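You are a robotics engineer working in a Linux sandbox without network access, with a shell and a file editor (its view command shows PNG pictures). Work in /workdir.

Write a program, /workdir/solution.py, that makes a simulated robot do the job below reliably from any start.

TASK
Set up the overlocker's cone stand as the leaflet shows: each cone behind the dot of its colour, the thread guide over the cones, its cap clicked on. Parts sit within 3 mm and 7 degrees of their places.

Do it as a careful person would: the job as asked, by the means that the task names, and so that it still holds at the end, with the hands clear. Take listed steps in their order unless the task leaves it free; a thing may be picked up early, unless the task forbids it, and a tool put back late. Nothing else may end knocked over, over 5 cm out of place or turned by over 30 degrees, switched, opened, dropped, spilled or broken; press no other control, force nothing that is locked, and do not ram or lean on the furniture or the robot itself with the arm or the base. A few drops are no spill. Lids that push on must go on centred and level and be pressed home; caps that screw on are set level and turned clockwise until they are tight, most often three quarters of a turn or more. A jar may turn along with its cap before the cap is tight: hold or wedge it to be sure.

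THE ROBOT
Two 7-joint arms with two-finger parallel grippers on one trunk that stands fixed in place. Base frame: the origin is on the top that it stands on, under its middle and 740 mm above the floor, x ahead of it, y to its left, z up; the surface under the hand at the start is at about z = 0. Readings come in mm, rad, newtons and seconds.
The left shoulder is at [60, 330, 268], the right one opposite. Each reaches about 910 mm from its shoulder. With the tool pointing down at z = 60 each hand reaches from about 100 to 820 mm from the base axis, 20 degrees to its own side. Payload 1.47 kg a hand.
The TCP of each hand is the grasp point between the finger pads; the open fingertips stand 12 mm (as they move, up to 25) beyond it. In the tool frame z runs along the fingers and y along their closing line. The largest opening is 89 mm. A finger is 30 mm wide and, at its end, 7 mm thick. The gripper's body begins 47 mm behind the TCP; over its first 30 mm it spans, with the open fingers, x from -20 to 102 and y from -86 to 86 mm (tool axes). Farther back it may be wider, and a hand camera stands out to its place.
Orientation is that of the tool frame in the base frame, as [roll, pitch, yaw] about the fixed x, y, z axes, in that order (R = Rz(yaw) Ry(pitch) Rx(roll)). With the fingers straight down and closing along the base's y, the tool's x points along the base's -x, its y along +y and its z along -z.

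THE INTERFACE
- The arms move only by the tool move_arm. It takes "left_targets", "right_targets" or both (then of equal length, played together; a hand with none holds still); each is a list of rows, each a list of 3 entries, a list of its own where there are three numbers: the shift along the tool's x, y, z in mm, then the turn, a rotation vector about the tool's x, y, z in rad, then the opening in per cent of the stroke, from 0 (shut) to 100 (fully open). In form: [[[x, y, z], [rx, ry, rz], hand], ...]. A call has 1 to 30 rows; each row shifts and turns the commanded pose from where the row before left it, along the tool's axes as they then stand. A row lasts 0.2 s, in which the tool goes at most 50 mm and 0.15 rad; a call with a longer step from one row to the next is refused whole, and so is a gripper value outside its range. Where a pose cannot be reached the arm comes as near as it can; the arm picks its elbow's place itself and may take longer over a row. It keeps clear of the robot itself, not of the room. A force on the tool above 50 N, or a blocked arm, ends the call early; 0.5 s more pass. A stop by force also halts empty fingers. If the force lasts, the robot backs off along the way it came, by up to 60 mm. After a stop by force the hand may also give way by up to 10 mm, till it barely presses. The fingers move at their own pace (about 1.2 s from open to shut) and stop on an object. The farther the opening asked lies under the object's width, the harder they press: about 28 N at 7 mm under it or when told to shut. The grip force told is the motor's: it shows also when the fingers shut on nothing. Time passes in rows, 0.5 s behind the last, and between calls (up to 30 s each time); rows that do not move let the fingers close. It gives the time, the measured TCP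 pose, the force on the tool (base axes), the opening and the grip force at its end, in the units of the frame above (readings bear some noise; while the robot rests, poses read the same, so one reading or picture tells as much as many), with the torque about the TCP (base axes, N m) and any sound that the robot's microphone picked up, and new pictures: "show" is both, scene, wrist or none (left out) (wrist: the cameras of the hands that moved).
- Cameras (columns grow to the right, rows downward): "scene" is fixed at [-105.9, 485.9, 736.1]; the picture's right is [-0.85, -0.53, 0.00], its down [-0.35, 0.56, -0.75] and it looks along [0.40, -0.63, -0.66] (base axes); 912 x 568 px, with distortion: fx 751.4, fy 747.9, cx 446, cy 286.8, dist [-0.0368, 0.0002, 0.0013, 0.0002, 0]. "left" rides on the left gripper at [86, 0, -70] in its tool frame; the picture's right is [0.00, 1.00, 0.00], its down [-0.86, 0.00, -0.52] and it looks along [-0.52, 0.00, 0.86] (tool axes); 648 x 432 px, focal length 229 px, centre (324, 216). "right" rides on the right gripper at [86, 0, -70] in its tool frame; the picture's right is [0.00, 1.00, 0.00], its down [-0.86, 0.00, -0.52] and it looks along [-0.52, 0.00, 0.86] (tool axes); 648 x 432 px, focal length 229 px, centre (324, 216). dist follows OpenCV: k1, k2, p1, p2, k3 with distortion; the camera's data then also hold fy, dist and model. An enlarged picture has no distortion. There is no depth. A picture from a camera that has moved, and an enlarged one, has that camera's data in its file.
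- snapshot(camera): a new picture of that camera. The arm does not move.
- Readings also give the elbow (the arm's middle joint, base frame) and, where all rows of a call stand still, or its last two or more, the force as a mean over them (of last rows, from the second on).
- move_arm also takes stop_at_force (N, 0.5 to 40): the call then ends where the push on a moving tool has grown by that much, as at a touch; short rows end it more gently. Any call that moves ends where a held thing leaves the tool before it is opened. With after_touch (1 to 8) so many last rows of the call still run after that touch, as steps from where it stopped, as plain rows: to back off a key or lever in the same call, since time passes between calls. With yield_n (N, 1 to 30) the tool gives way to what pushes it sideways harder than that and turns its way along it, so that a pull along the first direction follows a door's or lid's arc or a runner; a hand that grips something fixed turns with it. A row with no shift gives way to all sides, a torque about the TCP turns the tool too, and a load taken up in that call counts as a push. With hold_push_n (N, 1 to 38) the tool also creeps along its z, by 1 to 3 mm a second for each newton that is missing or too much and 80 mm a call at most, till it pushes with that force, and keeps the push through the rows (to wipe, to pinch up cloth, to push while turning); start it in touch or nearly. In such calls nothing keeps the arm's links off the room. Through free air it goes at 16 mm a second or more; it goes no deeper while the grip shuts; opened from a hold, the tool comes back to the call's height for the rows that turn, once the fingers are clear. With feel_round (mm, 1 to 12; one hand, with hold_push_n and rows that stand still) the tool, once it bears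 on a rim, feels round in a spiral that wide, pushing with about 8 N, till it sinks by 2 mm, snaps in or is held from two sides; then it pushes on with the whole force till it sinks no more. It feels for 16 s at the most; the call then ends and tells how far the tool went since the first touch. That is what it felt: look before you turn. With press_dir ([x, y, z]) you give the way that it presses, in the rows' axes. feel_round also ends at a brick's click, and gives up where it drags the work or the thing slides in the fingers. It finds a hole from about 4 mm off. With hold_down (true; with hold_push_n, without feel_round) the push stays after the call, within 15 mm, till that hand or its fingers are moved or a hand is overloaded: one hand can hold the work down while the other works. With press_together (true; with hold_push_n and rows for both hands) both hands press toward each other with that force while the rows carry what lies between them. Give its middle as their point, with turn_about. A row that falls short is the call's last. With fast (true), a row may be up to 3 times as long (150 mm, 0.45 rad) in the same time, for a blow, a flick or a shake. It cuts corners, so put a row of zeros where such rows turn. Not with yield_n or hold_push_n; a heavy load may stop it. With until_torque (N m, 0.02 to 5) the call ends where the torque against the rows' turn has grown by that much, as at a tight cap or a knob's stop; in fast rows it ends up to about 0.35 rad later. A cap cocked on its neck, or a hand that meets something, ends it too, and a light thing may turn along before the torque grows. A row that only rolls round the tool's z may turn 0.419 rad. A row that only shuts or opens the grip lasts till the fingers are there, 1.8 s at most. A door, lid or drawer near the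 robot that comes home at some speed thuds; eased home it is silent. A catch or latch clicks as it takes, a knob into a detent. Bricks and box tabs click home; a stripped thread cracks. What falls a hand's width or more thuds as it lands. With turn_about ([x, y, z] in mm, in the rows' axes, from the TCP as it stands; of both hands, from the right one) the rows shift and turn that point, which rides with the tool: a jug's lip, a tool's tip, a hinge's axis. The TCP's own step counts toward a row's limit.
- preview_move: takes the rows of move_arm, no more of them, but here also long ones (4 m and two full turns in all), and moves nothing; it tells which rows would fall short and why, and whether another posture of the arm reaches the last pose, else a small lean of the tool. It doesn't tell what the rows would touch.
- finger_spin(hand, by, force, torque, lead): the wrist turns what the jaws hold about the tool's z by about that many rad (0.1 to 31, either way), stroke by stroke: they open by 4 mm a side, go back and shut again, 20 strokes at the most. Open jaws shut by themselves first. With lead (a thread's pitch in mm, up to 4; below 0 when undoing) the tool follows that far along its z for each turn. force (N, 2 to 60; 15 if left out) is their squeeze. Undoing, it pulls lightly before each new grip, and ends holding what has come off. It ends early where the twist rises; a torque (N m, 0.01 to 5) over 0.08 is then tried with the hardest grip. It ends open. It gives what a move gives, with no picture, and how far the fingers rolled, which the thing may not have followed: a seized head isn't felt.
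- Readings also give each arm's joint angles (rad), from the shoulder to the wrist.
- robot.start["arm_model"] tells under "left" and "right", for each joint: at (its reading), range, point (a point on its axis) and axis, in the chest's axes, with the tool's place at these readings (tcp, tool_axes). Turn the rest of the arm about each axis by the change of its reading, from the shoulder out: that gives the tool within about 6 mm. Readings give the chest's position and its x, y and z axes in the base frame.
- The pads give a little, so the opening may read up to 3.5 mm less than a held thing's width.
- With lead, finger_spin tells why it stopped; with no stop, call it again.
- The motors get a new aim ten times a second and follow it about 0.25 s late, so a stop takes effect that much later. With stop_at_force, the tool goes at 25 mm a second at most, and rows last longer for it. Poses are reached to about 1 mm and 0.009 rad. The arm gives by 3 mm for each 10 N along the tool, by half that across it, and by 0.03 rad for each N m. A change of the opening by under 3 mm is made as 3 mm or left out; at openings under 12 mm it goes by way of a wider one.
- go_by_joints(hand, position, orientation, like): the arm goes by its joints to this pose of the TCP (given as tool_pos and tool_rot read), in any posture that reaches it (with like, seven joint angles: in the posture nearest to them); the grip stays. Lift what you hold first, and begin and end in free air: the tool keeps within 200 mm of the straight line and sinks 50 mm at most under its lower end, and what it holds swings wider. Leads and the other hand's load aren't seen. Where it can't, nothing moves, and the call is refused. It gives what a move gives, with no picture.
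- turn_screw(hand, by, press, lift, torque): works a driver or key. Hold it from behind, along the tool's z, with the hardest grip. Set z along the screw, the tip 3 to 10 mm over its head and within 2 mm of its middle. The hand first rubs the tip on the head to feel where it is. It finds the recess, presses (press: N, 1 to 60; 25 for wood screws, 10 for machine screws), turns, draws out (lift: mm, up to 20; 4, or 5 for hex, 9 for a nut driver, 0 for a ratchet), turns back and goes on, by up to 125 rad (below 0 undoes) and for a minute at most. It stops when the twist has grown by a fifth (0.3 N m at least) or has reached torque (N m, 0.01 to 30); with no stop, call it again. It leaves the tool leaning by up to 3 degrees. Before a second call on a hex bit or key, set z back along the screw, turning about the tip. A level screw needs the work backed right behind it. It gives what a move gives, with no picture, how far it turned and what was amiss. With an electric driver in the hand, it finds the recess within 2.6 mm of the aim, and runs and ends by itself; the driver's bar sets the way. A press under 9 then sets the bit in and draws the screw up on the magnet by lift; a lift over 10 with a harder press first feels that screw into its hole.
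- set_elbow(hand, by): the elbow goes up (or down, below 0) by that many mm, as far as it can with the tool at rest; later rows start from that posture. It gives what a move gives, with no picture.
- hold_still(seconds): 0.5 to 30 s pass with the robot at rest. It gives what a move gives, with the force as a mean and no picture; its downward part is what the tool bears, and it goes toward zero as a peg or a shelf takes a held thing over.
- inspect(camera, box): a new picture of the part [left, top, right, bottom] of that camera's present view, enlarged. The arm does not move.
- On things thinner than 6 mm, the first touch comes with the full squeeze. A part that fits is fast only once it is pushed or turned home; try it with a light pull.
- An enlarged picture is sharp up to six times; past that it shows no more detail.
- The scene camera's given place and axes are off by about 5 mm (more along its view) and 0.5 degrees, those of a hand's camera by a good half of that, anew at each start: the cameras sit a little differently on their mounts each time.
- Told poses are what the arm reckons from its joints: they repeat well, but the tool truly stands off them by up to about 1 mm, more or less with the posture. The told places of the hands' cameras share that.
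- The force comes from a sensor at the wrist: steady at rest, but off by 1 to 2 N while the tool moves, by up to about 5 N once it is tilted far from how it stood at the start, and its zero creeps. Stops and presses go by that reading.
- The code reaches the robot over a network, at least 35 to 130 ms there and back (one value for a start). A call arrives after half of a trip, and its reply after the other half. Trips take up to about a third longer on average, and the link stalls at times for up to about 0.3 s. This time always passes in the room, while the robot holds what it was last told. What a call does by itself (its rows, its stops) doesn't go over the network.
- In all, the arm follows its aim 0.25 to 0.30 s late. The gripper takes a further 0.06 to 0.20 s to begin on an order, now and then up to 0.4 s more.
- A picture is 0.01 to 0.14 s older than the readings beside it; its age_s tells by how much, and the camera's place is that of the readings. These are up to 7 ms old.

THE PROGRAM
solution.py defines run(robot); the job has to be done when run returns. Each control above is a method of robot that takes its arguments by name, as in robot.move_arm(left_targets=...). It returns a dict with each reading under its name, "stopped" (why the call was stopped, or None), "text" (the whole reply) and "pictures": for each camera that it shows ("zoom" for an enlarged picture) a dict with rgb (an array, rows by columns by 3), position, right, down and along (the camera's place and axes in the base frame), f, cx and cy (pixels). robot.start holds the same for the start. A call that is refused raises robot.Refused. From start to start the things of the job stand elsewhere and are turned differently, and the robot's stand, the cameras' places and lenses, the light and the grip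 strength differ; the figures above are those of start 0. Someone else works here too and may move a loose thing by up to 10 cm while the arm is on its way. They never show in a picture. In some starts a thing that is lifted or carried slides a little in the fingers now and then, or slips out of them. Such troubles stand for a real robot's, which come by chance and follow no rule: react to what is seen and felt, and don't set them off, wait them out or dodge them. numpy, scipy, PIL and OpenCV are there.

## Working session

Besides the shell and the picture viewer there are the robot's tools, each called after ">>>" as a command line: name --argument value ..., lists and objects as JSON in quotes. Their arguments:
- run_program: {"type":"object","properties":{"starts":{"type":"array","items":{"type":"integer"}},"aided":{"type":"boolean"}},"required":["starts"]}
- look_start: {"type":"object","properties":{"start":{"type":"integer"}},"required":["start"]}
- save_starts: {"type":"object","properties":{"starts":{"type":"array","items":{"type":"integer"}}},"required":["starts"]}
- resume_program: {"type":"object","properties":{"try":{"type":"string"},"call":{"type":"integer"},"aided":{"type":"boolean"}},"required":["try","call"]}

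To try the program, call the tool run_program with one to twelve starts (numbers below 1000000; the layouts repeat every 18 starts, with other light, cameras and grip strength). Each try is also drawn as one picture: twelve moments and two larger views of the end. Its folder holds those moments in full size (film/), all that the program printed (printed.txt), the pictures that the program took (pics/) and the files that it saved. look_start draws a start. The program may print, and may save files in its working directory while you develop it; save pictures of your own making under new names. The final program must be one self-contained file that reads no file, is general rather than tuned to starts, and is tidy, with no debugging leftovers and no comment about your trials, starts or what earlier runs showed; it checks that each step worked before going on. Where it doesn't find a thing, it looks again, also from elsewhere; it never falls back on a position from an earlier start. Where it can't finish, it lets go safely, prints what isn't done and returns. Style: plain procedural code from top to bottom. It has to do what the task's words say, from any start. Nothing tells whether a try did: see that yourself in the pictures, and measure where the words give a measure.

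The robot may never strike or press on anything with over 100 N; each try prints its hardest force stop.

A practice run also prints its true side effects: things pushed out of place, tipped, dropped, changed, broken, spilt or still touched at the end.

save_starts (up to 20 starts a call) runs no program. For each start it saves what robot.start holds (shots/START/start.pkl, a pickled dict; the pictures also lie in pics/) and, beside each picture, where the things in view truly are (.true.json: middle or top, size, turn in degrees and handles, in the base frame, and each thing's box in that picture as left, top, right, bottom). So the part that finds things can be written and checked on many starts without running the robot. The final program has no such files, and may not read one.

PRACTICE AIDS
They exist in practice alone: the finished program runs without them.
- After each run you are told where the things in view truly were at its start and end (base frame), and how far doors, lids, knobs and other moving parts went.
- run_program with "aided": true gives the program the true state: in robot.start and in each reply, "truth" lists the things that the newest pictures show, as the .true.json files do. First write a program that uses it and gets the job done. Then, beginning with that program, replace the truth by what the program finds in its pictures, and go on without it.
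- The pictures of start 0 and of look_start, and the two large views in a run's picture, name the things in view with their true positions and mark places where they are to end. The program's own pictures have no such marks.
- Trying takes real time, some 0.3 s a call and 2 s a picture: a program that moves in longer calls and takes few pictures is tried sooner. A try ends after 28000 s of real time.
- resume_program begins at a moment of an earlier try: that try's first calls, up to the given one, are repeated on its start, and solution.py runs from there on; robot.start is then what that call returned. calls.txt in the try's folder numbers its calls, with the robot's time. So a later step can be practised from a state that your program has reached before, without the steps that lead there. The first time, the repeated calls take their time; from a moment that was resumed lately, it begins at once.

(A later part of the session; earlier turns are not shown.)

```bash
cd /workdir && cat src/c2_find.py src/c3_look.py
```

```text
# ---------------------------------------------------------------- finding things by their colour

CELL = 3.0                                  # the table is searched in squares of this size

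# The lowest and the highest redness, blueness and brightness of each tint, against white.
TINTS = {
    'white': ((-0.13, -0.07, -0.65), (0.07, 0.18, 9)),
    'steel': ((-0.14, -0.07, -1.4), (0.1, 0.25, 9)),
    'dark': ((-0.14, -0.11, -9), (0.14, 0.3, -0.55)),
    'olive': ((-0.45, -0.26, -9), (-0.15, 0, -0.1)),
    'table': ((0.01, -0.35, -9), (0.2, -0.06, 9)),
    'wood': ((0.12, -0.55, -9), (0.33, -0.18, 9)),
    'orange': ((0.27, -9, -9), (0.8, -0.3, 9)),
    'red': ((0.85, -0.3, -9), (9, 9, 9)),
    'blue': ((-0.7, 0.45, -9), (0.2, 9, 9)),
    'green': ((-9, -9, -9), (-0.6, 0, 9)),
    'yellow': ((0, -9, -9), (0.31, -0.8, 9)),
}
TINT_OF = {'mat': 'olive', 'plate': 'white', 'rack': 'wood', 'low block': 'wood', 'tall block': 'wood',
           'rests': 'wood', 'pin': 'steel', 'felt': 'dark', 'holder': 'orange', 'thick mast': 'steel',
           'thin mast': 'steel', 'guide': 'white', 'cap': 'dark'}

# By how much a thing may be tipped over when it is at rest.
RESTS = {'pin': [1.571], 'holder': [0, 1.692, np.pi], 'cone': [0, 1.669], 'thick mast': [1.556],
         'thin mast': [1.524], 'cap': [0, 1.571, np.pi]}


def log_colours(rgb):
    """Redness, blueness and brightness, such that a change of light only adds a constant."""
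    red, green, blue = np.moveaxis(np.log(rgb + np.float32(4)), -1, 0)
    return np.stack([red - green, blue - green, green], axis=-1)


def balance(job, hand, views):
    """Learns what white looks like in one camera: as the lightest patches that are not burnt out."""
    pixels = np.vstack([view.rgb[:len(view.rgb) // 2].reshape(-1, 3) for view in views])
    pixels = pixels[pixels.max(axis=1) < 250]
    lightness = pixels.min(axis=1)
    job.whites[hand] = np.median(log_colours(pixels[lightness >= np.percentile(lightness, 97)]), axis=0)
    for view in views:
        view.tints = {}


def tinted(job, view, tint):
    """1 where the picture has this tint. Steel also has to stand out from what it lies on."""
    if tint not in view.tints:
        colours = log_colours(cv2.GaussianBlur(view.rgb, (0, 0), 0.7))
        mask = cv2.inRange(colours - job.whites[view.hand], *np.array(TINTS[tint], float)) > 0
        if tint == 'steel':
            background = log_colours(cv2.medianBlur(view.rgb, 1 + 2 * int(view.f / 12)))
            mask &= np.linalg.norm((colours - background) * [1, 1, 0.8], axis=2) > 0.1
        view.tints[tint] = mask.astype(np.float32)
    return view.tints[tint]


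def ground(job, points):
    """The height of the table, or of the mat or the plate, under these points."""
    heights = np.zeros(points.shape[:-1])
    for item in job.built:
        if item.kind in ('mat', 'plate'):
            (low, high), _ = SHAPES[item.kind][0]
            level = moved(inverse(item.pose), points)[..., :2]
            inside = ((level > low[2, :2]) & (level < low[0, :2])).all(axis=-1)
            heights[inside] = np.maximum(heights[inside], item.pose[2, 3] + high[0, 2])
    return heights


def ground_grid(job, low, high):
    """Points all over the ground between two corners."""
    x, y = np.meshgrid(np.arange(low[0], high[0], CELL), np.arange(low[1], high[1], CELL))
    grid = np.dstack([x, y, np.zeros_like(x)])
    grid[..., 2] = ground(job, grid)
    return grid


def votes(job, views, grid, tint, heights, known=()):
    """For each point of the grid, the share of the pictures that show the tint at all these heights over it."""
    total, weight = np.zeros((2, *grid.shape[:2]), np.float32)
    for view in views:
        clear = view.clear.copy()
        for item in known:
            for rings, _ in SHAPES[item.kind][item.kind in ('mat', 'plate'):]:
                blot(clear, project(view, moved(item.pose, np.vstack(rings)))[0])
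        spots = [project(view, grid + [0, 0, height]) for height in heights]
        seen = np.min([sample(clear, pixels) for pixels, _ in spots], axis=0) * spots[0][1] ** 2
        total += seen * np.min([sample(tinted(job, view, tint), pixels) for pixels, _ in spots], axis=0)
        weight += seen
    return total / (weight + 0.02)


def is_open_table(job, point):
    return (cv2.pointPolygonTest(job.table, point[:2], False) > 0
            and all(np.linalg.norm(point[:2] - foot) > 75 for foot in FEET.values())
            and np.linalg.norm(job.clutter[:, :2] - point[:2], axis=1).min(initial=99) > 15)


def resting(kind, tip):
    """The pose of a thing that rests tipped over by this angle, with its main body over the origin."""
    pose = turn(y=tip) @ shift(*-np.vstack(SHAPES[kind][0][0]).mean(axis=0))
    return shift(z=-moved(pose, CORNERS[kind])[:, 2].min()) @ pose


def is_round(kind, pose):
    """Whether a thing in this pose looks the same however it is turned about the vertical."""
    return len(SHAPES[kind][0][0][0]) > 4 and bool(abs(pose[2, 2]) > 0.8)


def hunches(job, views, grid, kind, tint, tip, count):
    """The poses in which a thing's footprint best covers patches of its tint on the table."""
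    rest = resting(kind, tip)
    bodies = [moved(rest, np.vstack(rings)) for rings, _ in SHAPES[kind]]
    size, height = np.linalg.norm(np.vstack(bodies)[:, :2], axis=1).max(), bodies[0][:, 2].max()
    heights = [0.2 * height, 0.85 * height] if height > 30 else [0.8 * height]
    shares = votes(job, views, grid, tint, heights, job.things + job.built)
    half = int(size / CELL) + 5
    yaws, flips = ([0], [0]) if is_round(kind, rest) else (np.arange(0, np.pi, min(0.26, 8 / size)), [0, np.pi])
    if kind in COMES_IN.values():
        yaws = [heading(job.plate.pose)]        # the wooden stands lie square with the plate
    best, best_yaw = np.zeros((2, *shares.shape), np.float32)
    for yaw in yaws:
        free = np.ones((2 * half + 1, 2 * half + 1), np.float32)
        for body in bodies:
            blot(free, moved(turn(z=yaw), body)[:, :2] / CELL + half)
        footprint, margin = 1 - free, free - cv2.erode(free, np.ones((7, 7)))
        kernel = footprint / footprint.sum() - margin / margin.sum()
        score = cv2.filter2D(shares, -1, kernel, borderType=cv2.BORDER_CONSTANT)
        best_yaw[score > best], best = yaw, np.maximum(best, score)
    peaks = np.argwhere((best == cv2.dilate(best, np.ones((11, 11)))) & (best > 0.12))
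    peaks = [tuple(peak) for peak in peaks if is_open_table(job, grid[tuple(peak)])]
    return [shift(*grid[peak]) @ turn(z=best_yaw[peak] + flip) @ rest
            for peak in sorted(peaks, key=lambda peak: -best[peak])[:count] for flip in flips]


def homes(job, kind):
    """Where a kind of part stands in its wooden stand."""
    spots = [shift(0, y) for y in RACK] if kind == 'pin' else [shift(z=12 * (kind == 'guide'))]
    return [item.pose @ spot for item in job.built if item.kind == COMES_IN.get(kind) for spot in spots]


def beside(job, item):
    """Everything that is known but this thing, and but the mat, which hides nothing."""
    return [other for other in job.things + job.built if other is not item and other.kind != 'mat']


def inner_points(item):
    corners = moved(item.pose, np.vstack([along_edges(ring, 20)[::1 + len(ring) // 10]
                                          for ring in SHAPES[item.kind][0][0]]))
    return np.vstack([middle(item) + share * (corners - middle(item)) for share in (0.5, 0.8)])


def best_views(job, views, item):
    """The few pictures that show a good part of a thing largest."""
    points = inner_points(item)
    shares = np.array([in_sight(view, points, beside(job, item)).mean() for view in views])
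    merits = shares * (shares > 0.3) * [project(view, middle(item))[1] for view in views]
    return [views[index] for index in np.argsort(merits)[::-1][:4] if merits[index] > 0.3 * merits.max()]


def fill(job, views, item):
    """How much of a thing shows its tint, 0 to 1; 1 where the pictures show too little of it to tell."""
    points = inner_points(item)
    shown = [sample(tinted(job, view, item.colour or TINT_OF[item.kind]), project(view, points)[0][None])[0]
             [in_sight(view, points, beside(job, item))] for view in views]
    shown = np.concatenate(shown + [[]])
    return shown.mean() if len(shown) > 0.6 * len(points) else 1.0


def land(job, item):
    """Moves a thing up or down till it rests on what is under it. Returns by how much."""
    points = moved(item.pose, SKINS[item.kind])
    lift = -points[:, 2].min()
    for other in job.things + job.built:
        corners = moved(other.pose, CORNERS[other.kind])
        if (corners.min(axis=0) < points.max(axis=0))[:2].all() and (corners.max(axis=0) > points.min(axis=0))[:2].all():
            for planes in BODIES[other.kind]:
                x, y, z = other.pose[:3, :3] @ planes[:, :3].T
                outside = moved(inverse(other.pose), points) @ planes[:, :3].T + planes[:, 3] + 3 * np.hypot(x, y)
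                upward = z > -0.01
                ways_out = -outside / np.where(upward, np.maximum(z, 0.01), z)
                top, bottom = ways_out[:, upward].min(axis=1), ways_out[:, ~upward].max(axis=1)
                lift = top[(top > bottom) & (bottom < 15)].max(initial=lift)
    item.pose = shift(z=lift) @ item.pose
    return abs(lift)


def settle(job, views, item, span, lies_free, tilted=False):
    """Fits a thing at about the lean that it is thought to have. One that lies free must rest on something."""
    spin, others = 0.1 * (not is_round(item.kind, item.pose)), beside(job, item)
    slack = (3, 3, 4, 0.15, 0.15, spin) if tilted else (3, 3, 0.4, 0.008, 0.008, spin)
    item.score = fit(views, item, others, shift(*middle(item)), slack, (span, span, 0))
    lift = land(job, item) if lies_free else 0
    if 1 < lift < 30:
        slack = (3, 3, 0.4, 0.01 + 0.03 * tilted, 0.01 + 0.03 * tilted, spin)
        item.score = fit(views, item, others, shift(*middle(item)), slack, (2 + lift, 2 + lift, 0))
        lift = land(job, item)
    item.score *= lift < 3.5


def unsettle(job, views, item, guess):
    """Tries whether a thing leans on something instead, from several tilts; it takes a clearly better fit."""
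    centre, to_beat = shift(*middle(thing(item.kind, guess))), item.score + 0.03
    size = 0.35 if item.kind in STANDS_ALONE else 0.15
    for tilt in [(0, 0, 0), *disc(size, 0)[::8]]:
        trial = thing(item.kind, centre @ turn(*tilt) @ inverse(centre) @ guess)
        settle(job, views, trial, 10, True, True)
        if trial.score > to_beat:
            item.pose, item.score, to_beat = trial.pose, trial.score, trial.score
        if trial.score > 0.58:
            break


def overlap(item, other):
    return np.linalg.norm(middle(item) - middle(other)) < (25 if item.kind == other.kind else 10)


def find(job, views, grid, kind, colour=None, wanted=1, places=()):
    """Up to `wanted` things of one kind that the pictures show and that are not known yet.

    They are looked for at the given places, and, until enough are found, all over the grid.
    """
    known = [item for item in job.things + job.built if (item.kind in HANDLING) == (kind in HANDLING)]
    found = []
    for anywhere in (False, True):
        poses = places if not anywhere else [
            pose for tip in RESTS.get(kind, [0])
            for pose in hunches(job, views, grid, kind, colour or TINT_OF[kind], tip, wanted + 3)]
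        trials = [thing(kind, pose, colour) for pose in poses]
        shown = [(item, best_views(job, views, item)) for item in trials]
        lie_free = anywhere and kind in HANDLING
        for item, near in shown:
            settle(job, near, item, 12, lie_free)
        for (item, near), guess in zip(shown, poses):
            if lie_free and near and not any(other.score > 0.52 and overlap(item, other) for other in trials):
                unsettle(job, near, item, guess)
        for item, near in shown:
            item.score *= 0.7 ** sum(overlap(item, other) and item.pose[:3, 2] @ other.pose[:3, 2] > 0.85
                                     for other in job.refuted)
            item.score *= 1 if TINT_OF.get(kind) == 'steel' else np.sqrt(fill(job, near, item))
        for item in sorted(trials, key=lambda item: -item.score):
            if item.score > (0.3 if kind in HANDLING else 0.12) and not any(overlap(item, other) for other in known + found):
                found.append(item)
        if len(found) >= wanted:
            break
    return found[:wanted]


# ---------------------------------------------------------------- looking

REACH = (-150, -1000), (800, 1000)          # the corners of the area that is searched
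OVERVIEW = {'right': (-1.25, -0.35, 0.55), 'left': (-0.75, 0.15)}       # bearings to look from
PARTS = ([('cone', colour, 1) for colour in COLOURS]
         + [(kind, None, count) for kind, count in (('holder', 4), ('guide', 1), ('felt', 4), ('thick mast', 1),
                                                    ('thin mast', 1), ('pin', 4), ('cap', 1))])


def look(job, hand):
    return view_of(job, hand, job.robot.snapshot(camera=hand))


def look_thoroughly(job, hand):
    """A picture, and enlargements of the part of it that lies ahead of the fingers."""
    boxes = [[30, 20, 354, 236], [294, 20, 618, 236]]
    return [look(job, hand)] + [view_of(job, hand, job.robot.inspect(camera=hand, box=box)) for box in boxes]


def look_closely(job, hand, points, margin):
    """An enlarged picture of these points, with a margin in mm around them."""
    wide = job.lenses[hand]
    wide.camera = tool_pose(job, hand) @ wide.on_tool @ job.mounts[hand]
    pixels, scale = project(wide, points)
    low, high = (pixels - margin * scale[:, None]).min(axis=0), (pixels + margin * scale[:, None]).max(axis=0)
    frame = np.array(wide.rgb.shape[1::-1])
    half = frame / 2 * np.clip(((high - low) / frame).max(), 1 / 6, 1)
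    centre = np.clip((low + high) / 2, half, frame - half)
    box = [int(edge) for edge in (*(centre - half), *(centre + half))]
    return view_of(job, hand, job.robot.inspect(camera=hand, box=box))


def head(item):
    """Points on as much of a part as a close look takes in."""
    points = SKINS[item.kind]
    top = [0, 0, HANDLING[item.kind].height]
    reach = {'guide': 62, 'thick mast': 70, 'thin mast': 70}.get(item.kind, 999) if lean(item.pose) < 0.5 else 999
    return moved(item.pose, points[np.linalg.norm(points - top, axis=1) < reach])


def overview(job, variant):
    """Pictures of the whole table from high up; each variant takes them from other places."""
    views = []
    for hand, angles in OVERVIEW.items():
        for angle in angles:
            twist = np.pi + (0, 1.3, -1.3)[variant % 3]
            pose = around(hand, angle + 0.2 * (variant % 2), 380, max(340, job.tallest + 90), twist)
            job.opening[hand] = STROKE
            travel(job, hand, pose, False)
            set_fingers(job, hand, STROKE)
            views += look_thoroughly(job, hand) if variant else [look(job, hand)]
    return views


def round_the_plate(job, hand):
    """Pictures of the plate from two heights and from all sides."""
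    spot = min((job.plate.pose @ shift(0, y) for y in (-76, -38, 0, 38, 76)), key=lambda pose: abs(radius(hand, pose) - 400))
    views = []
    for z, twist in ((240, 0.6), (190, 0.6), (190, 2.2), (240, np.pi), (190, -2.2), (190, -0.6), (240, -1.5)):
        pose = around(hand, bearing(hand, spot), radius(hand, spot), spot[2, 3] + z, twist)
        if posture(hand, pose, False):
            travel(job, hand, pose, False)
            views.append(look(job, hand))
    line(job, hand, shift(z=60) @ job.aim[hand])
    return views


def table_in(job, views):
    """The outline of the table top."""
    grid = ground_grid(job, *REACH)
    wood = votes(job, views, grid, 'table', [0]) + votes(job, views, grid, 'olive', [0]) > 0.6
    _, patches, sizes, _ = cv2.connectedComponentsWithStats(cv2.erode(wood.astype(np.uint8), np.ones((7, 7))))
    top = np.vstack([grid[patches == 1 + sizes[1:, cv2.CC_STAT_AREA].argmax()],
                     moved(job.mat.pose, CORNERS['mat'] * [1.6, 1.2, 0])])
    return cv2.convexHull(top[:, :2].astype(np.float32))


def leaflet_in(job, views):
    """Points on the leaflet: the paper that leans away behind the mat."""
    grid = ground_grid(job, *REACH)
    paper = cv2.blur(votes(job, views, grid, 'white', [15]), (5, 5)) > 0.5
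    points = grid[::4, ::4][cv2.morphologyEx(paper.astype(np.uint8), cv2.MORPH_CLOSE, np.ones((15, 15)))[::4, ::4] > 0]
    x, y, _ = moved(inverse(job.plate.pose), points).T
    behind = (x > 230) & (np.abs(y) < 330)
    points[:, 2] = np.clip(2 * (x - x[behind].min(initial=300)) + 20, 0, 250)
    return points[behind & (x < 420)]


def dots_in(job, views):
    """The colours of the plate's dots, in the order of the pins."""
    hues = {'red': (1, 0.17), 'blue': (-0.3, 0.9), 'green': (-0.9, -0.4), 'yellow': (0.17, -1)}
    seen = []
    for y in SLOTS:
        points = moved(job.plate.pose, disc(3, PLATE, DOT, y)[::5])
        seen.append(sum((sample(log_colours(view.rgb) - job.whites[view.hand], project(view, points)[0][None])
                         [0, in_sight(view, points, []), :2]).sum(axis=0) for view in views))
    return max(permutations(COLOURS), key=lambda order: sum(unit(hue) @ hues[name] for hue, name in zip(seen, order)))


def take_note(job, views, low, high):
    """Brings the list of loose parts up to date with these pictures, between two corners of the table."""
    for item in job.things:
        inside = (middle(item)[:2] > low).all() and (middle(item)[:2] < high).all()
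        if inside and TINT_OF.get(item.kind) != 'steel' and fill(job, views, item) < 0.4:
            forget(job, item)
    grid = ground_grid(job, low, high)
    for kind, colour, count in PARTS:
        wanted = count - sum((item.kind, item.colour) == (kind, colour) for item in job.things + job.built)
        if wanted > 0:
            places = homes(job, kind) + [job.seat] * (job.wanted == (kind, colour))
            job.things += find(job, views, grid, kind, colour, wanted, places)
    take_stock(job)


def get_bearings(job):
    """Finds the fixed things, calibrates both hand cameras on the plate, and finds the parts."""
    for hand in SHOULDERS:
        job.lenses[hand] = view_of(job, hand, job.robot.start)
        job.lenses[hand].on_tool = inverse(tool_pose(job, hand)) @ job.lenses[hand].camera
    views, job.table = [], np.float32(oblong(*np.ptp(REACH, axis=0), 0, *np.mean(REACH, axis=0))[:, :2])
    for variant in range(3):
        views += overview(job, variant)
        own = [view for view in views if view.hand == 'right']
        balance(job, 'right', own)
        job.built = []
        for kind in ('mat', 'plate'):
            job.built += find(job, own, ground_grid(job, *REACH), kind)
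        if len(job.built) == 2:
            break
    else:
        raise Mishap('the mat and the base plate are not to be seen')
    job.mat, job.plate = job.built
    for hand in ('left', 'right'):
        views += round_the_plate(job, hand)
        own = [view for view in views if view.hand == hand]
        calibrate(job, hand, own)
        balance(job, hand, own)
    settle(job, best_views(job, views, job.mat), job.mat, 15, False)
    job.table, job.clutter, job.dots = table_in(job, views), leaflet_in(job, views), dots_in(job, views)
    corners = moved(job.mat.pose, CORNERS['mat'])
    for kind in COMES_IN.values():
        job.built += find(job, views, ground_grid(job, corners.min(axis=0), corners.max(axis=0)), kind)
    take_note(job, views, *REACH)


def survey(job, variant):
    take_note(job, overview(job, variant), *REACH)


def look_around(job, hand):
    """Searches the table under the hand from three sides."""
    spot, views = job.aim[hand], []
    set_fingers(job, hand, STROKE)
    for twist in (sideways(job, hand), np.pi, -sideways(job, hand)):
        pose = around(hand, bearing(hand, spot), np.clip(radius(hand, spot), 300, 520), max(260, job.tallest + 80), twist)
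        travel(job, hand, pose, False)
        views += look_thoroughly(job, hand)
    take_note(job, views, spot[:2, 3] - 400, spot[:2, 3] + 400)


def look_again(job, plan):
    """Checks from above that the things around a part are as they were. Returns whether the part is."""
    spot = middle(plan.item)
    take_note(job, [look(job, plan.hand)], spot[:2] - 200, spot[:2] + 200)
    for item in like_things(job):
        if np.linalg.norm(middle(item) - spot) < 10:
            item.pose, plan.item = plan.item.pose, item
            return True
    return False


def measure_loose(job, hand, item):
    """Measures a loose part from close by. Returns whether it is there; if not, it is forgotten."""
    forget(job, item)
    expected = thing(item.kind, item.pose)
    views = [look_closely(job, hand, head(item), 18)]
    lies_free = item.kind in STANDS_ALONE or item.kind == 'guide' or lean(item.pose) > 0.9
    settle(job, views, item, 15, lies_free)
    if not lies_free:
        item.score = fit(views, item, beside(job, item), item.pose @ shift(z=10), (0.5, 0.5, 0.2, 0.02, 0.02, 0.05))
    elif item.score < 0.62:
        unsettle(job, views, item, expected.pose)
    if item.kind in STANDS_ALONE:
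        item.score *= np.sqrt(fill(job, views, item))
    if lies_free and (item.score < 0.55 or item.kind == 'cap'):
        grid = ground_grid(job, middle(expected)[:2] - 120, middle(expected)[:2] + 120)
        for other in find(job, views, grid, item.kind, item.colour):
            if other.score > item.score + 0.03:
                item.pose, item.score = other.pose, other.score
    if item.score > 0.42:
        job.things.append(item)
    else:
        job.refuted.append(expected)
    take_stock(job)
    return item.score > 0.42


def measure_grip(job, plan, jolted=False):
    """Measures how the held part lies in the fingers, where it may have slid, or swung after a jolt."""
    tool, kind = tool_pose(job, plan.hand), plan.item.kind
    squeezed = job.now[plan.hand + '_grip_width'] / 54 if kind == 'felt' else 1
    start, pads = tool @ np.diag([1, squeezed, 1, 1]) @ inverse(plan.grip), tool @ shift(z=15)
    held = thing(kind, start)
    views = [look_closely(job, plan.hand, head(held) if kind == 'guide' else moved(start, SKINS[kind]), 14)]
    in_line = plan.grip[2, 2] < -0.98
    held.score = fit(views, held, [], pads, (1, 0.3, 4, 0.004, 0.025, 0.004) if in_line else (3, 0.3, 3, 0.01, 0.08, 0.01),
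                     (1.2 if in_line else 6, 0, 12))
    for angle in (0, 0.2, -0.2, 0.45, -0.45) if held.score < 0.55 and (jolted or not in_line) else ():
        trial = thing(kind, change_in(pads, (0, 0, 0, 0, angle, 0)) @ start)
        trial.score = fit(views, trial, [], pads, (3, 0.3, 3, 0.01, 0.1, 0.01), (18, 0, 14)) - 0.1
        held = max(held, trial, key=lambda option: option.score)
    if held.score > 0.36:
        plan.grip = plan.grip @ inverse(tool) @ start @ inverse(held.pose) @ tool


def measure_seat(job, plan, slot):
    """Measures what the held part is to go on, as its hand sees it from where it is."""
    hand, kind = plan.hand, plan.item.kind
    held = thing(kind, tool_pose(job, hand) @ inverse(plan.grip))
    seat = seat_of(job, kind, slot)
    mouth = moved(seat, disc(18, HANDLING[kind].depth))
    base = job.fitted.get((RESTS_ON[kind], slot))
    if RESTS_ON[kind] in ('plate', 'pin'):
        mark = disc(42, PLATE, -8, SLOTS[slot]) if kind == 'cone' else disc(4, PLATE, DOT, SLOTS[slot])
        points = mouth if kind == 'thick mast' else np.vstack([mouth, moved(job.plate.pose, mark)])
        views = [look_closely(job, hand, points, 12)]
        before = job.plate.pose
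        fit(views, job.plate, beside(job, job.plate) + [held], seat, (2, 2, 0.1, 0, 0, 0.002), (5, 5, 0))
        for item in job.fitted.values():
            item.pose = job.plate.pose @ inverse(before) @ item.pose
        play, span = 0.2, None
    else:
        views = [look_closely(job, hand, np.vstack([mouth, mouth - [0, 0, 35]]), 14)]
        play, span = 1.5, (4, 4, 0) if kind == 'cap' else (7, 7, 0)
    if base:
        base.score = fit(views, base, beside(job, base) + [held], base.pose @ shift(z=10),
                         (play, play, 0.1, 0.015, 0.015, 0.01), span)
    job.seat = seat_of(job, kind, slot)


def sits(job, hand, placed):
    """Whether a part that was let go shows in its place; its pose is then the measured one."""
    play = 8 if placed.kind == 'guide' else 3
    if placed.kind == 'guide':
        placed.pose = change_in(placed.pose, SAG) @ placed.pose
    seat = middle(placed)
    views = [look_closely(job, hand, head(placed), 10 + play)]
    placed.score = fit(views, placed, beside(job, placed), placed.pose, (play / 4, play / 4, 0.2, 0.015, 0.015, 0.01),
                       (play, play, 0))
    if placed.kind == 'guide':
        foot = seat_of(job, 'thick mast', 0)
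        x, y, z = moved(inverse(foot), placed.pose[:3, 3])
        job.fitted['thin mast', 0].pose = foot @ turn(-y / z, x / z) @ shift(z=FOOT['thin mast'])
    return placed.score > 0.38 and np.linalg.norm(middle(placed) - seat) < play + 1
```

```bash
cd /workdir && cat src/d_plan.py src/e_job.py
```

```text
# ---------------------------------------------------------------- choosing how to take and place a part

COLUMN = np.vstack([disc(1, z) for z in range(0, 331, 30)])


def take_stock(job):
    """Gathers the points that the hands keep clear of."""
    job.skins = [(item, moved(item.pose, SKINS[item.kind])) for item in job.things + job.built if item.kind != 'mat']
    job.tallest = max([points[:, 2].max() for _, points in job.skins] + [150.0])


def obstacles(job, hand, pose, without):
    """The points of everything near a pose, and those of what the robot stands on."""
    points = np.vstack([points for item, points in job.skins if item is not without] + [job.clutter])
    sizes = {'left': 125, 'right': 125, 'trunk': 75, hand: 62}
    bases = np.vstack([COLUMN * [size, size, 1] + [*FEET[name], 0] for name, size in sizes.items()])
    return [group[np.linalg.norm(group[:, :2] - pose[:2, 3], axis=1) < 300] for group in (points, bases)]


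def hand_clearances(tool, opening, tip, points):
    """The gaps between the points and the hand's pieces, each taken with all that lies behind it."""
    half = opening / 2
    # lowest x, highest x, half width in y, front z
    pieces = np.array([[-15, 15, half + 8, tip], [-15, 15, half + 15, tip - 8], [-18, 18, half + 28, -15],
                       [-18, 18, half + 44, -35], [-37, 102, 50, -47], [-56, 102, 55, -82]]).T[:, :, None]
    x, y, z = moved(inverse(tool), points).T
    outside = np.maximum([np.maximum(pieces[0] - x, x - pieces[1]), np.abs(y) - pieces[2], z - pieces[3]], 0)
    return np.linalg.norm(outside, axis=0).min(axis=1, initial=100)


def grips(item, askew):
    """Poses of the tool in a part's frame. The hand is in line with the part, or askew about the closing line."""
    handling, upright = HANDLING[item.kind], lean(item.pose) < 0.9
    over = shift(z=handling.height) @ turn(x=np.pi)
    frames = [over] if lean(item.pose) > 2.3 else [np.eye(4)] + [turn(z=np.pi)] * (handling.sides == 1)
    if upright:
        pitches = (0,) if not askew else (0.3, 0.55, 0.8) if item.kind in STANDS_ALONE else ()
    else:
        pitches = (0.55, 0.8, 1.05, 1.3, 1.57, 1.85, 2.1) if askew else ()
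    for pitch in pitches:
        # The fingertips reach past the part's axis, but their corners stay off the ground both
        # while it lies and while it stands.
        beyond = 9 if upright else min(9, handling.girth / 2 - 1.2 - 15 * abs(np.cos(pitch)))
        height = max(2, handling.tips - 2 * pitch if upright else handling.waist) + 15 * np.sin(pitch)
        for sign in (1, -1) if pitch else (0,):
            for frame in frames:
                yield (frame @ shift(-sign * beyond, 0, height) @ turn(y=sign * pitch) @ DOWN
                       @ shift(z=-fingertips(handling.width)))


def hang_of(grip):
    return max(25.0, np.linalg.norm(grip[:3, 3]))


def is_off_the_ground(job, tool, opening, tip):
    corners = moved(tool, np.vstack([oblong(30, 14, tip), oblong(30, opening + 15, tip - 0.5),
                                     oblong(143, 100, -45, 32.5), oblong(162, 110, -80, 23)]))
    return (corners[:, 2] > ground(job, corners) - 0.5).all()


def stances(job, hand, kind, pose, grip, without=None):
    """The best way in each of the arm's two postures to hold a part that is at this pose."""
    handling = HANDLING[kind]
    points, bases = obstacles(job, hand, pose, without)
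    off_axis = np.linalg.norm(moved(inverse(pose), points)[:, :2], axis=1) > handling.width / 2 + 6
    around_it = np.vstack([points[off_axis | (lean(pose) > 0.9)], bases])
    tall = points[points[:, 2] > 60]
    tip = fingertips(handling.width)
    # A round part that lies is taken with the closing line about level.
    first = np.arctan2(pose[2, 1], pose[2, 0]) if not handling.sides and abs(pose[2, 2]) < 0.8 else 0
    best = {}
    for spin in first + np.linspace(0, 2 * np.pi, handling.sides or 36, endpoint=False):
        tool = pose @ turn(z=spin) @ grip
        if tool[2, 2] > -0.4 or abs(tool[2, 1]) > 0.55:
            continue
        arms = [(flipped, arm, high) for flipped in (False, True) if (arm := posture(hand, tool, flipped))
                and (high := posture(hand, raised(job, tool, hang_of(grip)), flipped))]
        for opening in (handling.wide, handling.narrow) if arms else ():
            gaps = hand_clearances(tool, opening, tip, around_it)
            if gaps.min() > (4 if opening == handling.wide else 1) and is_off_the_ground(job, tool, opening, tip):
                break
        else:
            continue
        for flipped, arm, high in arms:
            joints = arm.wrist - np.outer([0, 70, 140], arm.forearm)
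            room = np.r_[gaps, np.linalg.norm(tall[:, None] - joints, axis=2).min(initial=arm.wrist[2]) - 55]
            roll = arm.angles[6]
            cost = (np.sum(12 / room) + 6 * (opening == handling.narrow) + flipped * (1 + 7 * (radius(hand, tool) > 280))
                    + (max(0, 270 - radius(OTHER[hand], tool)) / 20) ** 2
                    + (max(0, high.span - 560) / 20) ** 2 + (max(0, 200 - arm.span) / 12) ** 2
                    + (3 * max(0, abs(roll) - 2.2)) ** 2 + 0.2 * abs(roll - job.now[hand + '_joint angles'][6])
                    + 20 * (np.pi - lean(tool)) ** 2 + 40 * abs(tool[2, 1]) * (lean(pose) > 0.9))
            cost += 50 * sum((hand, flipped) == arm_barred and apart(tool, barred) < 25
                             and np.abs(tool - barred)[:3, :3].max() < 0.4 for arm_barred, barred in job.barred)
            if room.min() > 1 and (flipped not in best or cost < best[flipped].cost):
                best[flipped] = SimpleNamespace(cost=cost, tool=tool, spin=spin, flipped=flipped, opening=opening)
    return best


def stands_up(kind, grip):
    """Whether a part can be stood on the mat in this grip."""
    return kind in STANDS_ALONE and grip[2, 2] < -0.45


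def clear_places(job, plan, rests, seat):
    """Poses on the mat that have room for a part in one of these ways to rest, the handiest first."""
    length, width, top = CORNERS['mat'].max(axis=0) - [38, 38, 0]
    spots = moved(job.mat.pose, [[x, y, top] for x in np.linspace(-length, length, 7) for y in np.linspace(-width, width, 25)])
    taken = KDTree(np.vstack([points[:, :2] for item, points in job.skins if item is not plan.item]))
    detour = sum(np.linalg.norm(spots[:, :2] - pose[:2, 3], axis=1) for pose in (plan.item.pose, seat))
    spots = spots[np.argsort(detour / 20 - np.minimum(taken.query(spots[:, :2])[0], 70))]
    for pose in [shift(*spot) @ rest for spot in [*spots[:12], *spots[12::3]] for rest in rests]:
        points = moved(pose, SKINS[plan.item.kind][::3])
        if taken.query(points[:, :2])[0].min() > 12 and np.ptp(ground(job, points)) < 1:
            put = stances(job, plan.hand, plan.item.kind, pose, plan.grip, plan.item).get(plan.take.flipped)
            if put:
                yield pose, put


def rests_in(kind, grip):
    """The ways in which a part can be put on the mat in this grip."""
    if stands_up(kind, grip):
        return [np.eye(4)]
    tips = [0] if kind == 'guide' else [tip for tip in RESTS.get(kind, []) if 1 < tip < 2]
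    return [turn(z=yaw) @ resting(kind, tip) for tip in tips for yaw in np.arange(8) * np.pi / 4]


def stopover(job, plan, seat):
    """A clear place on the mat to set a part down, from where it can go on; None if there is none."""
    options = []
    for pose, put in clear_places(job, plan, rests_in(plan.item.kind, plan.grip), seat):
        onward = plan_part(job, [thing(plan.item.kind, pose)], seat, plan.stops - 1)
        if onward:
            options.append((put.cost + onward.cost, pose))
        if len(options) == 4:
            break
    return min(options, key=lambda option: option[0], default=(0, None))[1]


def ways(job, items, seat, askew):
    """All ways to take one of these like things, each with the stance at the seat if it gets there."""
    plans, puts = [], {}
    for item in items:
        kind = item.kind
        for hand in SHOULDERS:
            for grip in grips(item, askew):
                for take in stances(job, hand, kind, item.pose, grip, item).values():
                    key = hand, grip.tobytes()
                    if key not in puts and not (askew and kind in STANDS_ALONE):
                        puts[key] = stances(job, hand, kind, seat @ shift(z=HANDLING[kind].short), grip, item)
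                    put = puts.get(key, {}).get(take.flipped)
                    stops = 0 if put else 1 if stands_up(kind, grip) or kind not in STANDS_ALONE else 2
                    # What lies close to an arm reaches only the near seats, so it goes first.
                    cost = (take.cost + (put.cost if put else 70 * stops) + 6 * (job.at_work != {hand})
                            + 5 * (take.flipped != is_flipped(job, hand)) - 0.3 * max(0, 260 - radius(hand, item.pose)))
                    if put or askew or kind in STANDS_ALONE or kind == 'guide':
                        plans.append(SimpleNamespace(cost=cost, item=item, hand=hand, grip=grip, take=take, put=put,
                                                     stops=stops))
    return plans


def plan_part(job, items, seat, stops=2):
    """The cheapest plan to bring one of these like things to the seat with at most so many stops, or None.

    The wrist cannot turn over with a load. A thing that cannot be taken in a way that reaches the
    seat gets a plan with no `put` but a `stop`: a better place, where it is set down first.
    """
    plans = ways(job, items, seat, False)
    if not any(plan.cost < 60 for plan in plans) and (stops or items and items[0].kind not in STANDS_ALONE):
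        plans += ways(job, items, seat, True)
    for plan in sorted(plans, key=lambda plan: plan.cost):
        plan.stop = stopover(job, plan, seat) if 0 < plan.stops <= stops else None
        if plan.put or plan.stop is not None:
            return plan
    return None


# ---------------------------------------------------------------- taking and placing a part

def is_holding(job, hand, kind):
    narrowest = max(2.5, HANDLING[kind].width - 9)
    return job.now[hand + '_gripper_force'] > 1.5 and narrowest < job.now[hand + '_grip_width'] < HANDLING[kind].widest


def let_go(job, hand, opening):
    job.held = None
    set_fingers(job, hand, opening)


def take(job, plan):
    """Looks at the part again and again on the way to it, and lifts it, unless the looks call for another plan."""
    hand, handling = plan.hand, HANDLING[plan.item.kind]
    job.trying = (hand, plan.take.flipped), plan.take.tool
    travel(job, hand, raised(job, plan.take.tool), plan.take.flipped)
    job.opening[hand] = handling.wide
    if not look_again(job, plan):
        return
    item = plan.item
    if not in_reach(job, hand, plan.take.tool):
        job.barred.append(job.trying)
        return
    standoff = fingertips(handling.width) - moved(inverse(plan.grip), CORNERS[item.kind])[:, 2].min()
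    line(job, hand, shift(z=standoff + 50) @ plan.take.tool)
    if not measure_loose(job, hand, item):
        raise Mishap('it is not where it was seen')
    fresh = stances(job, hand, item.kind, item.pose, plan.grip, item).get(plan.take.flipped)
    if not fresh or fresh.cost > plan.take.cost + 15 or np.abs(fresh.tool - plan.take.tool)[:3, :3].max() > 0.45:
        rise(job, hand)
        return
    plan.take, tool = fresh, fresh.tool
    line(job, hand, tool @ shift(z=-standoff - 12))
    if fresh.opening != handling.wide:
        set_fingers(job, hand, fresh.opening)
    # The fingers feel for the ground beside a thing that lies on it.
    lying = 0.9 < lean(item.pose) < 2.3
    line(job, hand, shift(z=-2 * lying) @ tool, step=3 if lying else 5, touch=4 if lying else 6)
    if tool_pose(job, hand)[2, 3] > tool[2, 3] + 3:
        raise Mishap('the fingers met something on the way down')
    set_fingers(job, hand, handling.squeeze if plan.put else max(0, handling.squeeze - 3))
    job.now = job.robot.hold_still(seconds=0.8)
    if not is_holding(job, hand, item.kind):
        raise Mishap('the fingers did not close on it as they should')
    forget(job, item)
    job.held, job.tries = plan, 0
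    if line(job, hand, job.aim[hand] @ shift(z=-28), step=5, touch=12):
        job.held = None
        raise Mishap('it does not come free')
    rise(job, hand, hang_of(plan.grip))


def carry(job, plan, pose):
    """Brings the held part over a pose. Returns the stance there."""
    take_stock(job)
    put = stances(job, plan.hand, plan.item.kind, pose, plan.grip).get(plan.take.flipped)
    if put is None:
        raise Mishap('the hand has no room there')
    job.trying = (plan.hand, put.flipped), put.tool
    travel(job, plan.hand, raised(job, put.tool, hang_of(plan.grip)), put.flipped)
    return put


def set_down(job, plan, pose):
    """Lowers the held part till it rests at this pose, and lets it go."""
    hand, kind = plan.hand, plan.item.kind
    put = carry(job, plan, pose)
    pose = pose @ turn(z=put.spin)
    line(job, hand, shift(z=50) @ pose @ plan.grip)
    measure_grip(job, plan)
    if lean(pose) < 0.5 and any(apart(home, pose) < 6 for home in homes(job, kind)) and kind != 'guide':
        ease_in(job, hand, kind, pose, plan.grip)
    else:
        line(job, hand, shift(z=35) @ pose @ plan.grip)
        line(job, hand, shift(z=-3) @ pose @ plan.grip, step=3, touch=3)
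    let_go(job, hand, put.opening)
    job.things.append(thing(kind, pose, plan.item.colour))
    take_stock(job)
    rise(job, hand)


def put_back(job, plan):
    """Sets the held part down where it came from, or else on a clear piece of the mat."""
    kind, pose = plan.item.kind, plan.item.pose
    rise(job, plan.hand, hang_of(plan.grip))
    take_stock(job)
    if job.tries > 3 or plan.take.flipped not in stances(job, plan.hand, kind, pose, plan.grip):
        rests = rests_in(kind, plan.grip) + [np.eye(4)]
        pose = next(clear_places(job, plan, rests, job.aim[plan.hand]), [pose])[0]
    set_down(job, plan, pose)


def ease_in(job, hand, kind, seat, grip):
    """Lowers the held part into its seat by feel. Returns whether it went all the way."""
    handling = HANDLING[kind]
    mouth, bottom = handling.depth, handling.short

    def height():
        return (inverse(seat) @ tool_pose(job, hand) @ inverse(grip))[2, 3]

    def lower(to, step):
        way = seat[:3, 2] * (to - (inverse(seat) @ job.aim[hand] @ inverse(grip))[2, 3])
        return line(job, hand, shift(*way) @ job.aim[hand], step, touch=5)

    line(job, hand, seat @ shift(z=mouth + 7) @ grip)
    if lower(mouth - 5, 1.5) and height() > mouth - 4:
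        press(job, hand, seat, 9, feel_round=4)
        if height() > mouth - 2.5:
            return False
    for _ in range(4):
        if height() < bottom + 10 or not lower(bottom + 6, 5):
            if not lower(bottom if bottom else -5, 2):
                return True
        if height() < bottom + 3:
            return True
        press(job, hand, seat, 10, seconds=0.8, yield_n=2)
    return height() < bottom + 3


def click_on(job, hand, seat):
    """Presses the held cap till it snaps. Returns whether it did."""
    for force in (16, 26):
        if 'snap' not in job.heard:
            press(job, hand, seat, force, seconds=1.6)
    return 'snap' in job.heard


def true_up(job, plan, slot, spin):
    """Centres a held cone, which has play on its holder, now that it shows right beside the plate."""
    for _ in range(2):
        measure_grip(job, plan)
        measure_seat(job, plan, slot)
        goal = job.seat @ spin @ plan.grip
        if apart(goal, tool_pose(job, plan.hand)) < 0.9:
            return
        line(job, plan.hand, shift(z=5) @ goal, step=3, touch=6)
        line(job, plan.hand, shift(z=-4) @ goal, step=1.5, touch=4)


def count_in(job, placed, slot):
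    forget(job, placed)
    job.built.append(placed)
    job.fitted[placed.kind, slot] = placed
    take_stock(job)


def put_in(job, plan, slot):
    """Carries the held part to its seat, fits it, lets go, and looks whether it sits there."""
    hand, kind = plan.hand, plan.item.kind
    handling = HANDLING[kind]
    put = carry(job, plan, job.seat @ shift(z=handling.short))
    spin = turn(z=put.spin)
    # The guide's arm would hide the mast from the camera, so that look is from one side.
    aside = 35 if kind == 'guide' else 0
    job.heard = ''
    for attempt in range(2):
        line(job, hand, job.seat @ spin @ shift(0, aside, handling.depth + handling.gap) @ plan.grip)
        measure_grip(job, plan, attempt + job.tries > 0)
        measure_seat(job, plan, slot)
        if aside or plan.grip[2, 2] > -0.98:
            line(job, hand, job.seat @ spin @ shift(z=handling.depth + 25) @ plan.grip)
        is_in = ease_in(job, hand, kind, job.seat @ spin, plan.grip)
        if kind == 'cap':
            is_in = 'snap' in job.heard or is_in and click_on(job, hand, job.seat)
        if is_in:
            break
        line(job, hand, shift(z=handling.depth + 15) @ job.aim[hand])
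    else:
        raise Mishap('it does not go into its seat')
    if kind == 'cone':
        true_up(job, plan, slot, spin)
    let_go(job, hand, put.opening)
    placed = thing(kind, job.seat, plan.item.colour)
    top = job.seat[2, 3] + max(handling.height, handling.depth)
    line(job, hand, shift(z=top + 65 - job.aim[hand][2, 3]) @ job.aim[hand])
    if not sits(job, hand, placed) and kind != 'cap':
        raise Mishap('it does not sit in its place')
    count_in(job, placed, slot)
    rise(job, hand)


def recover(job):
    """Gets the hands clear after a mishap.

    A part that is still held is kept for another try or two and then put back; one that got away
    is looked for.
    """
    kind, plan = job.wanted[0], job.held
    job.aim = {hand: tool_pose(job, hand) for hand in SHOULDERS}
    if plan and not is_holding(job, plan.hand, kind):
        job.held = job.trying = None
    if job.trying:
        job.barred.append(job.trying)
        job.trying = None
    if job.held:
        job.tries += 1
        rise(job, plan.hand, hang_of(plan.grip))
        if job.tries >= 3:
            put_back(job, plan)
        return
    for hand in job.at_work:
        let_go(job, hand, max(job.opening[hand], HANDLING[kind].narrow))
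        rise(job, hand)
    look_around(job, min(job.at_work))


def advance(job, slot):
    """Takes the wanted part one stage nearer to its seat. Returns False if there is no way to."""
    items = like_things(job)
    for item in items:
        is_there = np.linalg.norm(item.pose[:3, 3] - job.seat[:3, 3]) < (12 if item.kind == 'guide' else 4)
        if is_there and lean(item.pose) < 0.15 and item.score > 0.42 and item.kind != 'cap':
            count_in(job, item, slot)
            return True
    if not job.held:
        take_stock(job)
        fallen = [item for item in items if lean(item.pose) > 0.9 or item.pose[2, 3] > 25]
        plan = plan_part(job, fallen, job.seat) or plan_part(job, items, job.seat)
        if plan is None:
            return False
        take(job, plan)
    if job.held and job.held.put:
        put_in(job, job.held, slot)
    elif job.held:
        set_down(job, job.held, job.held.stop)
    return True


def fit_part(job, kind, slot):
    """Gets one part into its place, trying afresh after each mishap. Returns whether it is there."""
    job.wanted = kind, job.dots[slot] if kind == 'cone' else None
    job.seat, job.barred, job.trying = seat_of(job, kind, slot), [], None
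    surveys, troubled = 0, False
    for _ in range(36):
        try:
            if troubled:
                recover(job)
            troubled = False
            if not advance(job, slot):
                surveys += 1
                if surveys > 4:
                    break
                for item in like_things(job):
                    forget(job, item)
                    job.refuted.append(item)
                job.refuted = job.refuted * (surveys != 3)
                survey(job, surveys)
        except (Mishap, job.robot.Refused) as mishap:
            print(f'{kind} {slot + 1}: {mishap}')
            troubled = True
        if (kind, slot) in job.fitted:
            return True
    return False


def stand_clear(job):
    """Puts back what is still held and takes the hands out of the way."""
    for _ in range(3):
        try:
            job.aim = {hand: tool_pose(job, hand) for hand in SHOULDERS}
            if job.held:
                job.tries += 2
                put_back(job, job.held)
            for hand in job.at_work:
                set_fingers(job, hand, max(job.opening[hand], 30))
                rise(job, hand)
                park(job, hand)
            return
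        except (Mishap, job.robot.Refused) as mishap:
            print(f'standing clear: {mishap}')


STEPS = ([(kind, slot) for kind in ('pin', 'felt', 'holder', 'cone') for slot in range(4)]
         + [(kind, 0) for kind in ('thick mast', 'thin mast', 'guide', 'cap')])


def run(robot):
    job = SimpleNamespace(robot=robot, now=robot.start, heard='', at_work=set(SHOULDERS), held=None, tries=0,
                          things=[], built=[], fitted={}, refuted=[], clutter=np.zeros((0, 3)), tallest=180.0,
                          wanted=None, seat=None, lenses={}, whites={}, opening={hand: STROKE for hand in SHOULDERS},
                          mounts={hand: np.eye(4) for hand in SHOULDERS})
    job.aim = {hand: tool_pose(job, hand) for hand in SHOULDERS}
    to_do = list(STEPS)
    try:
        get_bearings(job)
        while to_do and fit_part(job, *to_do[0]):
            to_do.pop(0)
    except (Mishap, robot.Refused) as mishap:
        print(mishap)
    stand_clear(job)
    if to_do:
        print('Not done:', ', '.join(f'{kind} {slot + 1}' for kind, slot in to_do))
    else:
        print('The cone stand is set up.')
```

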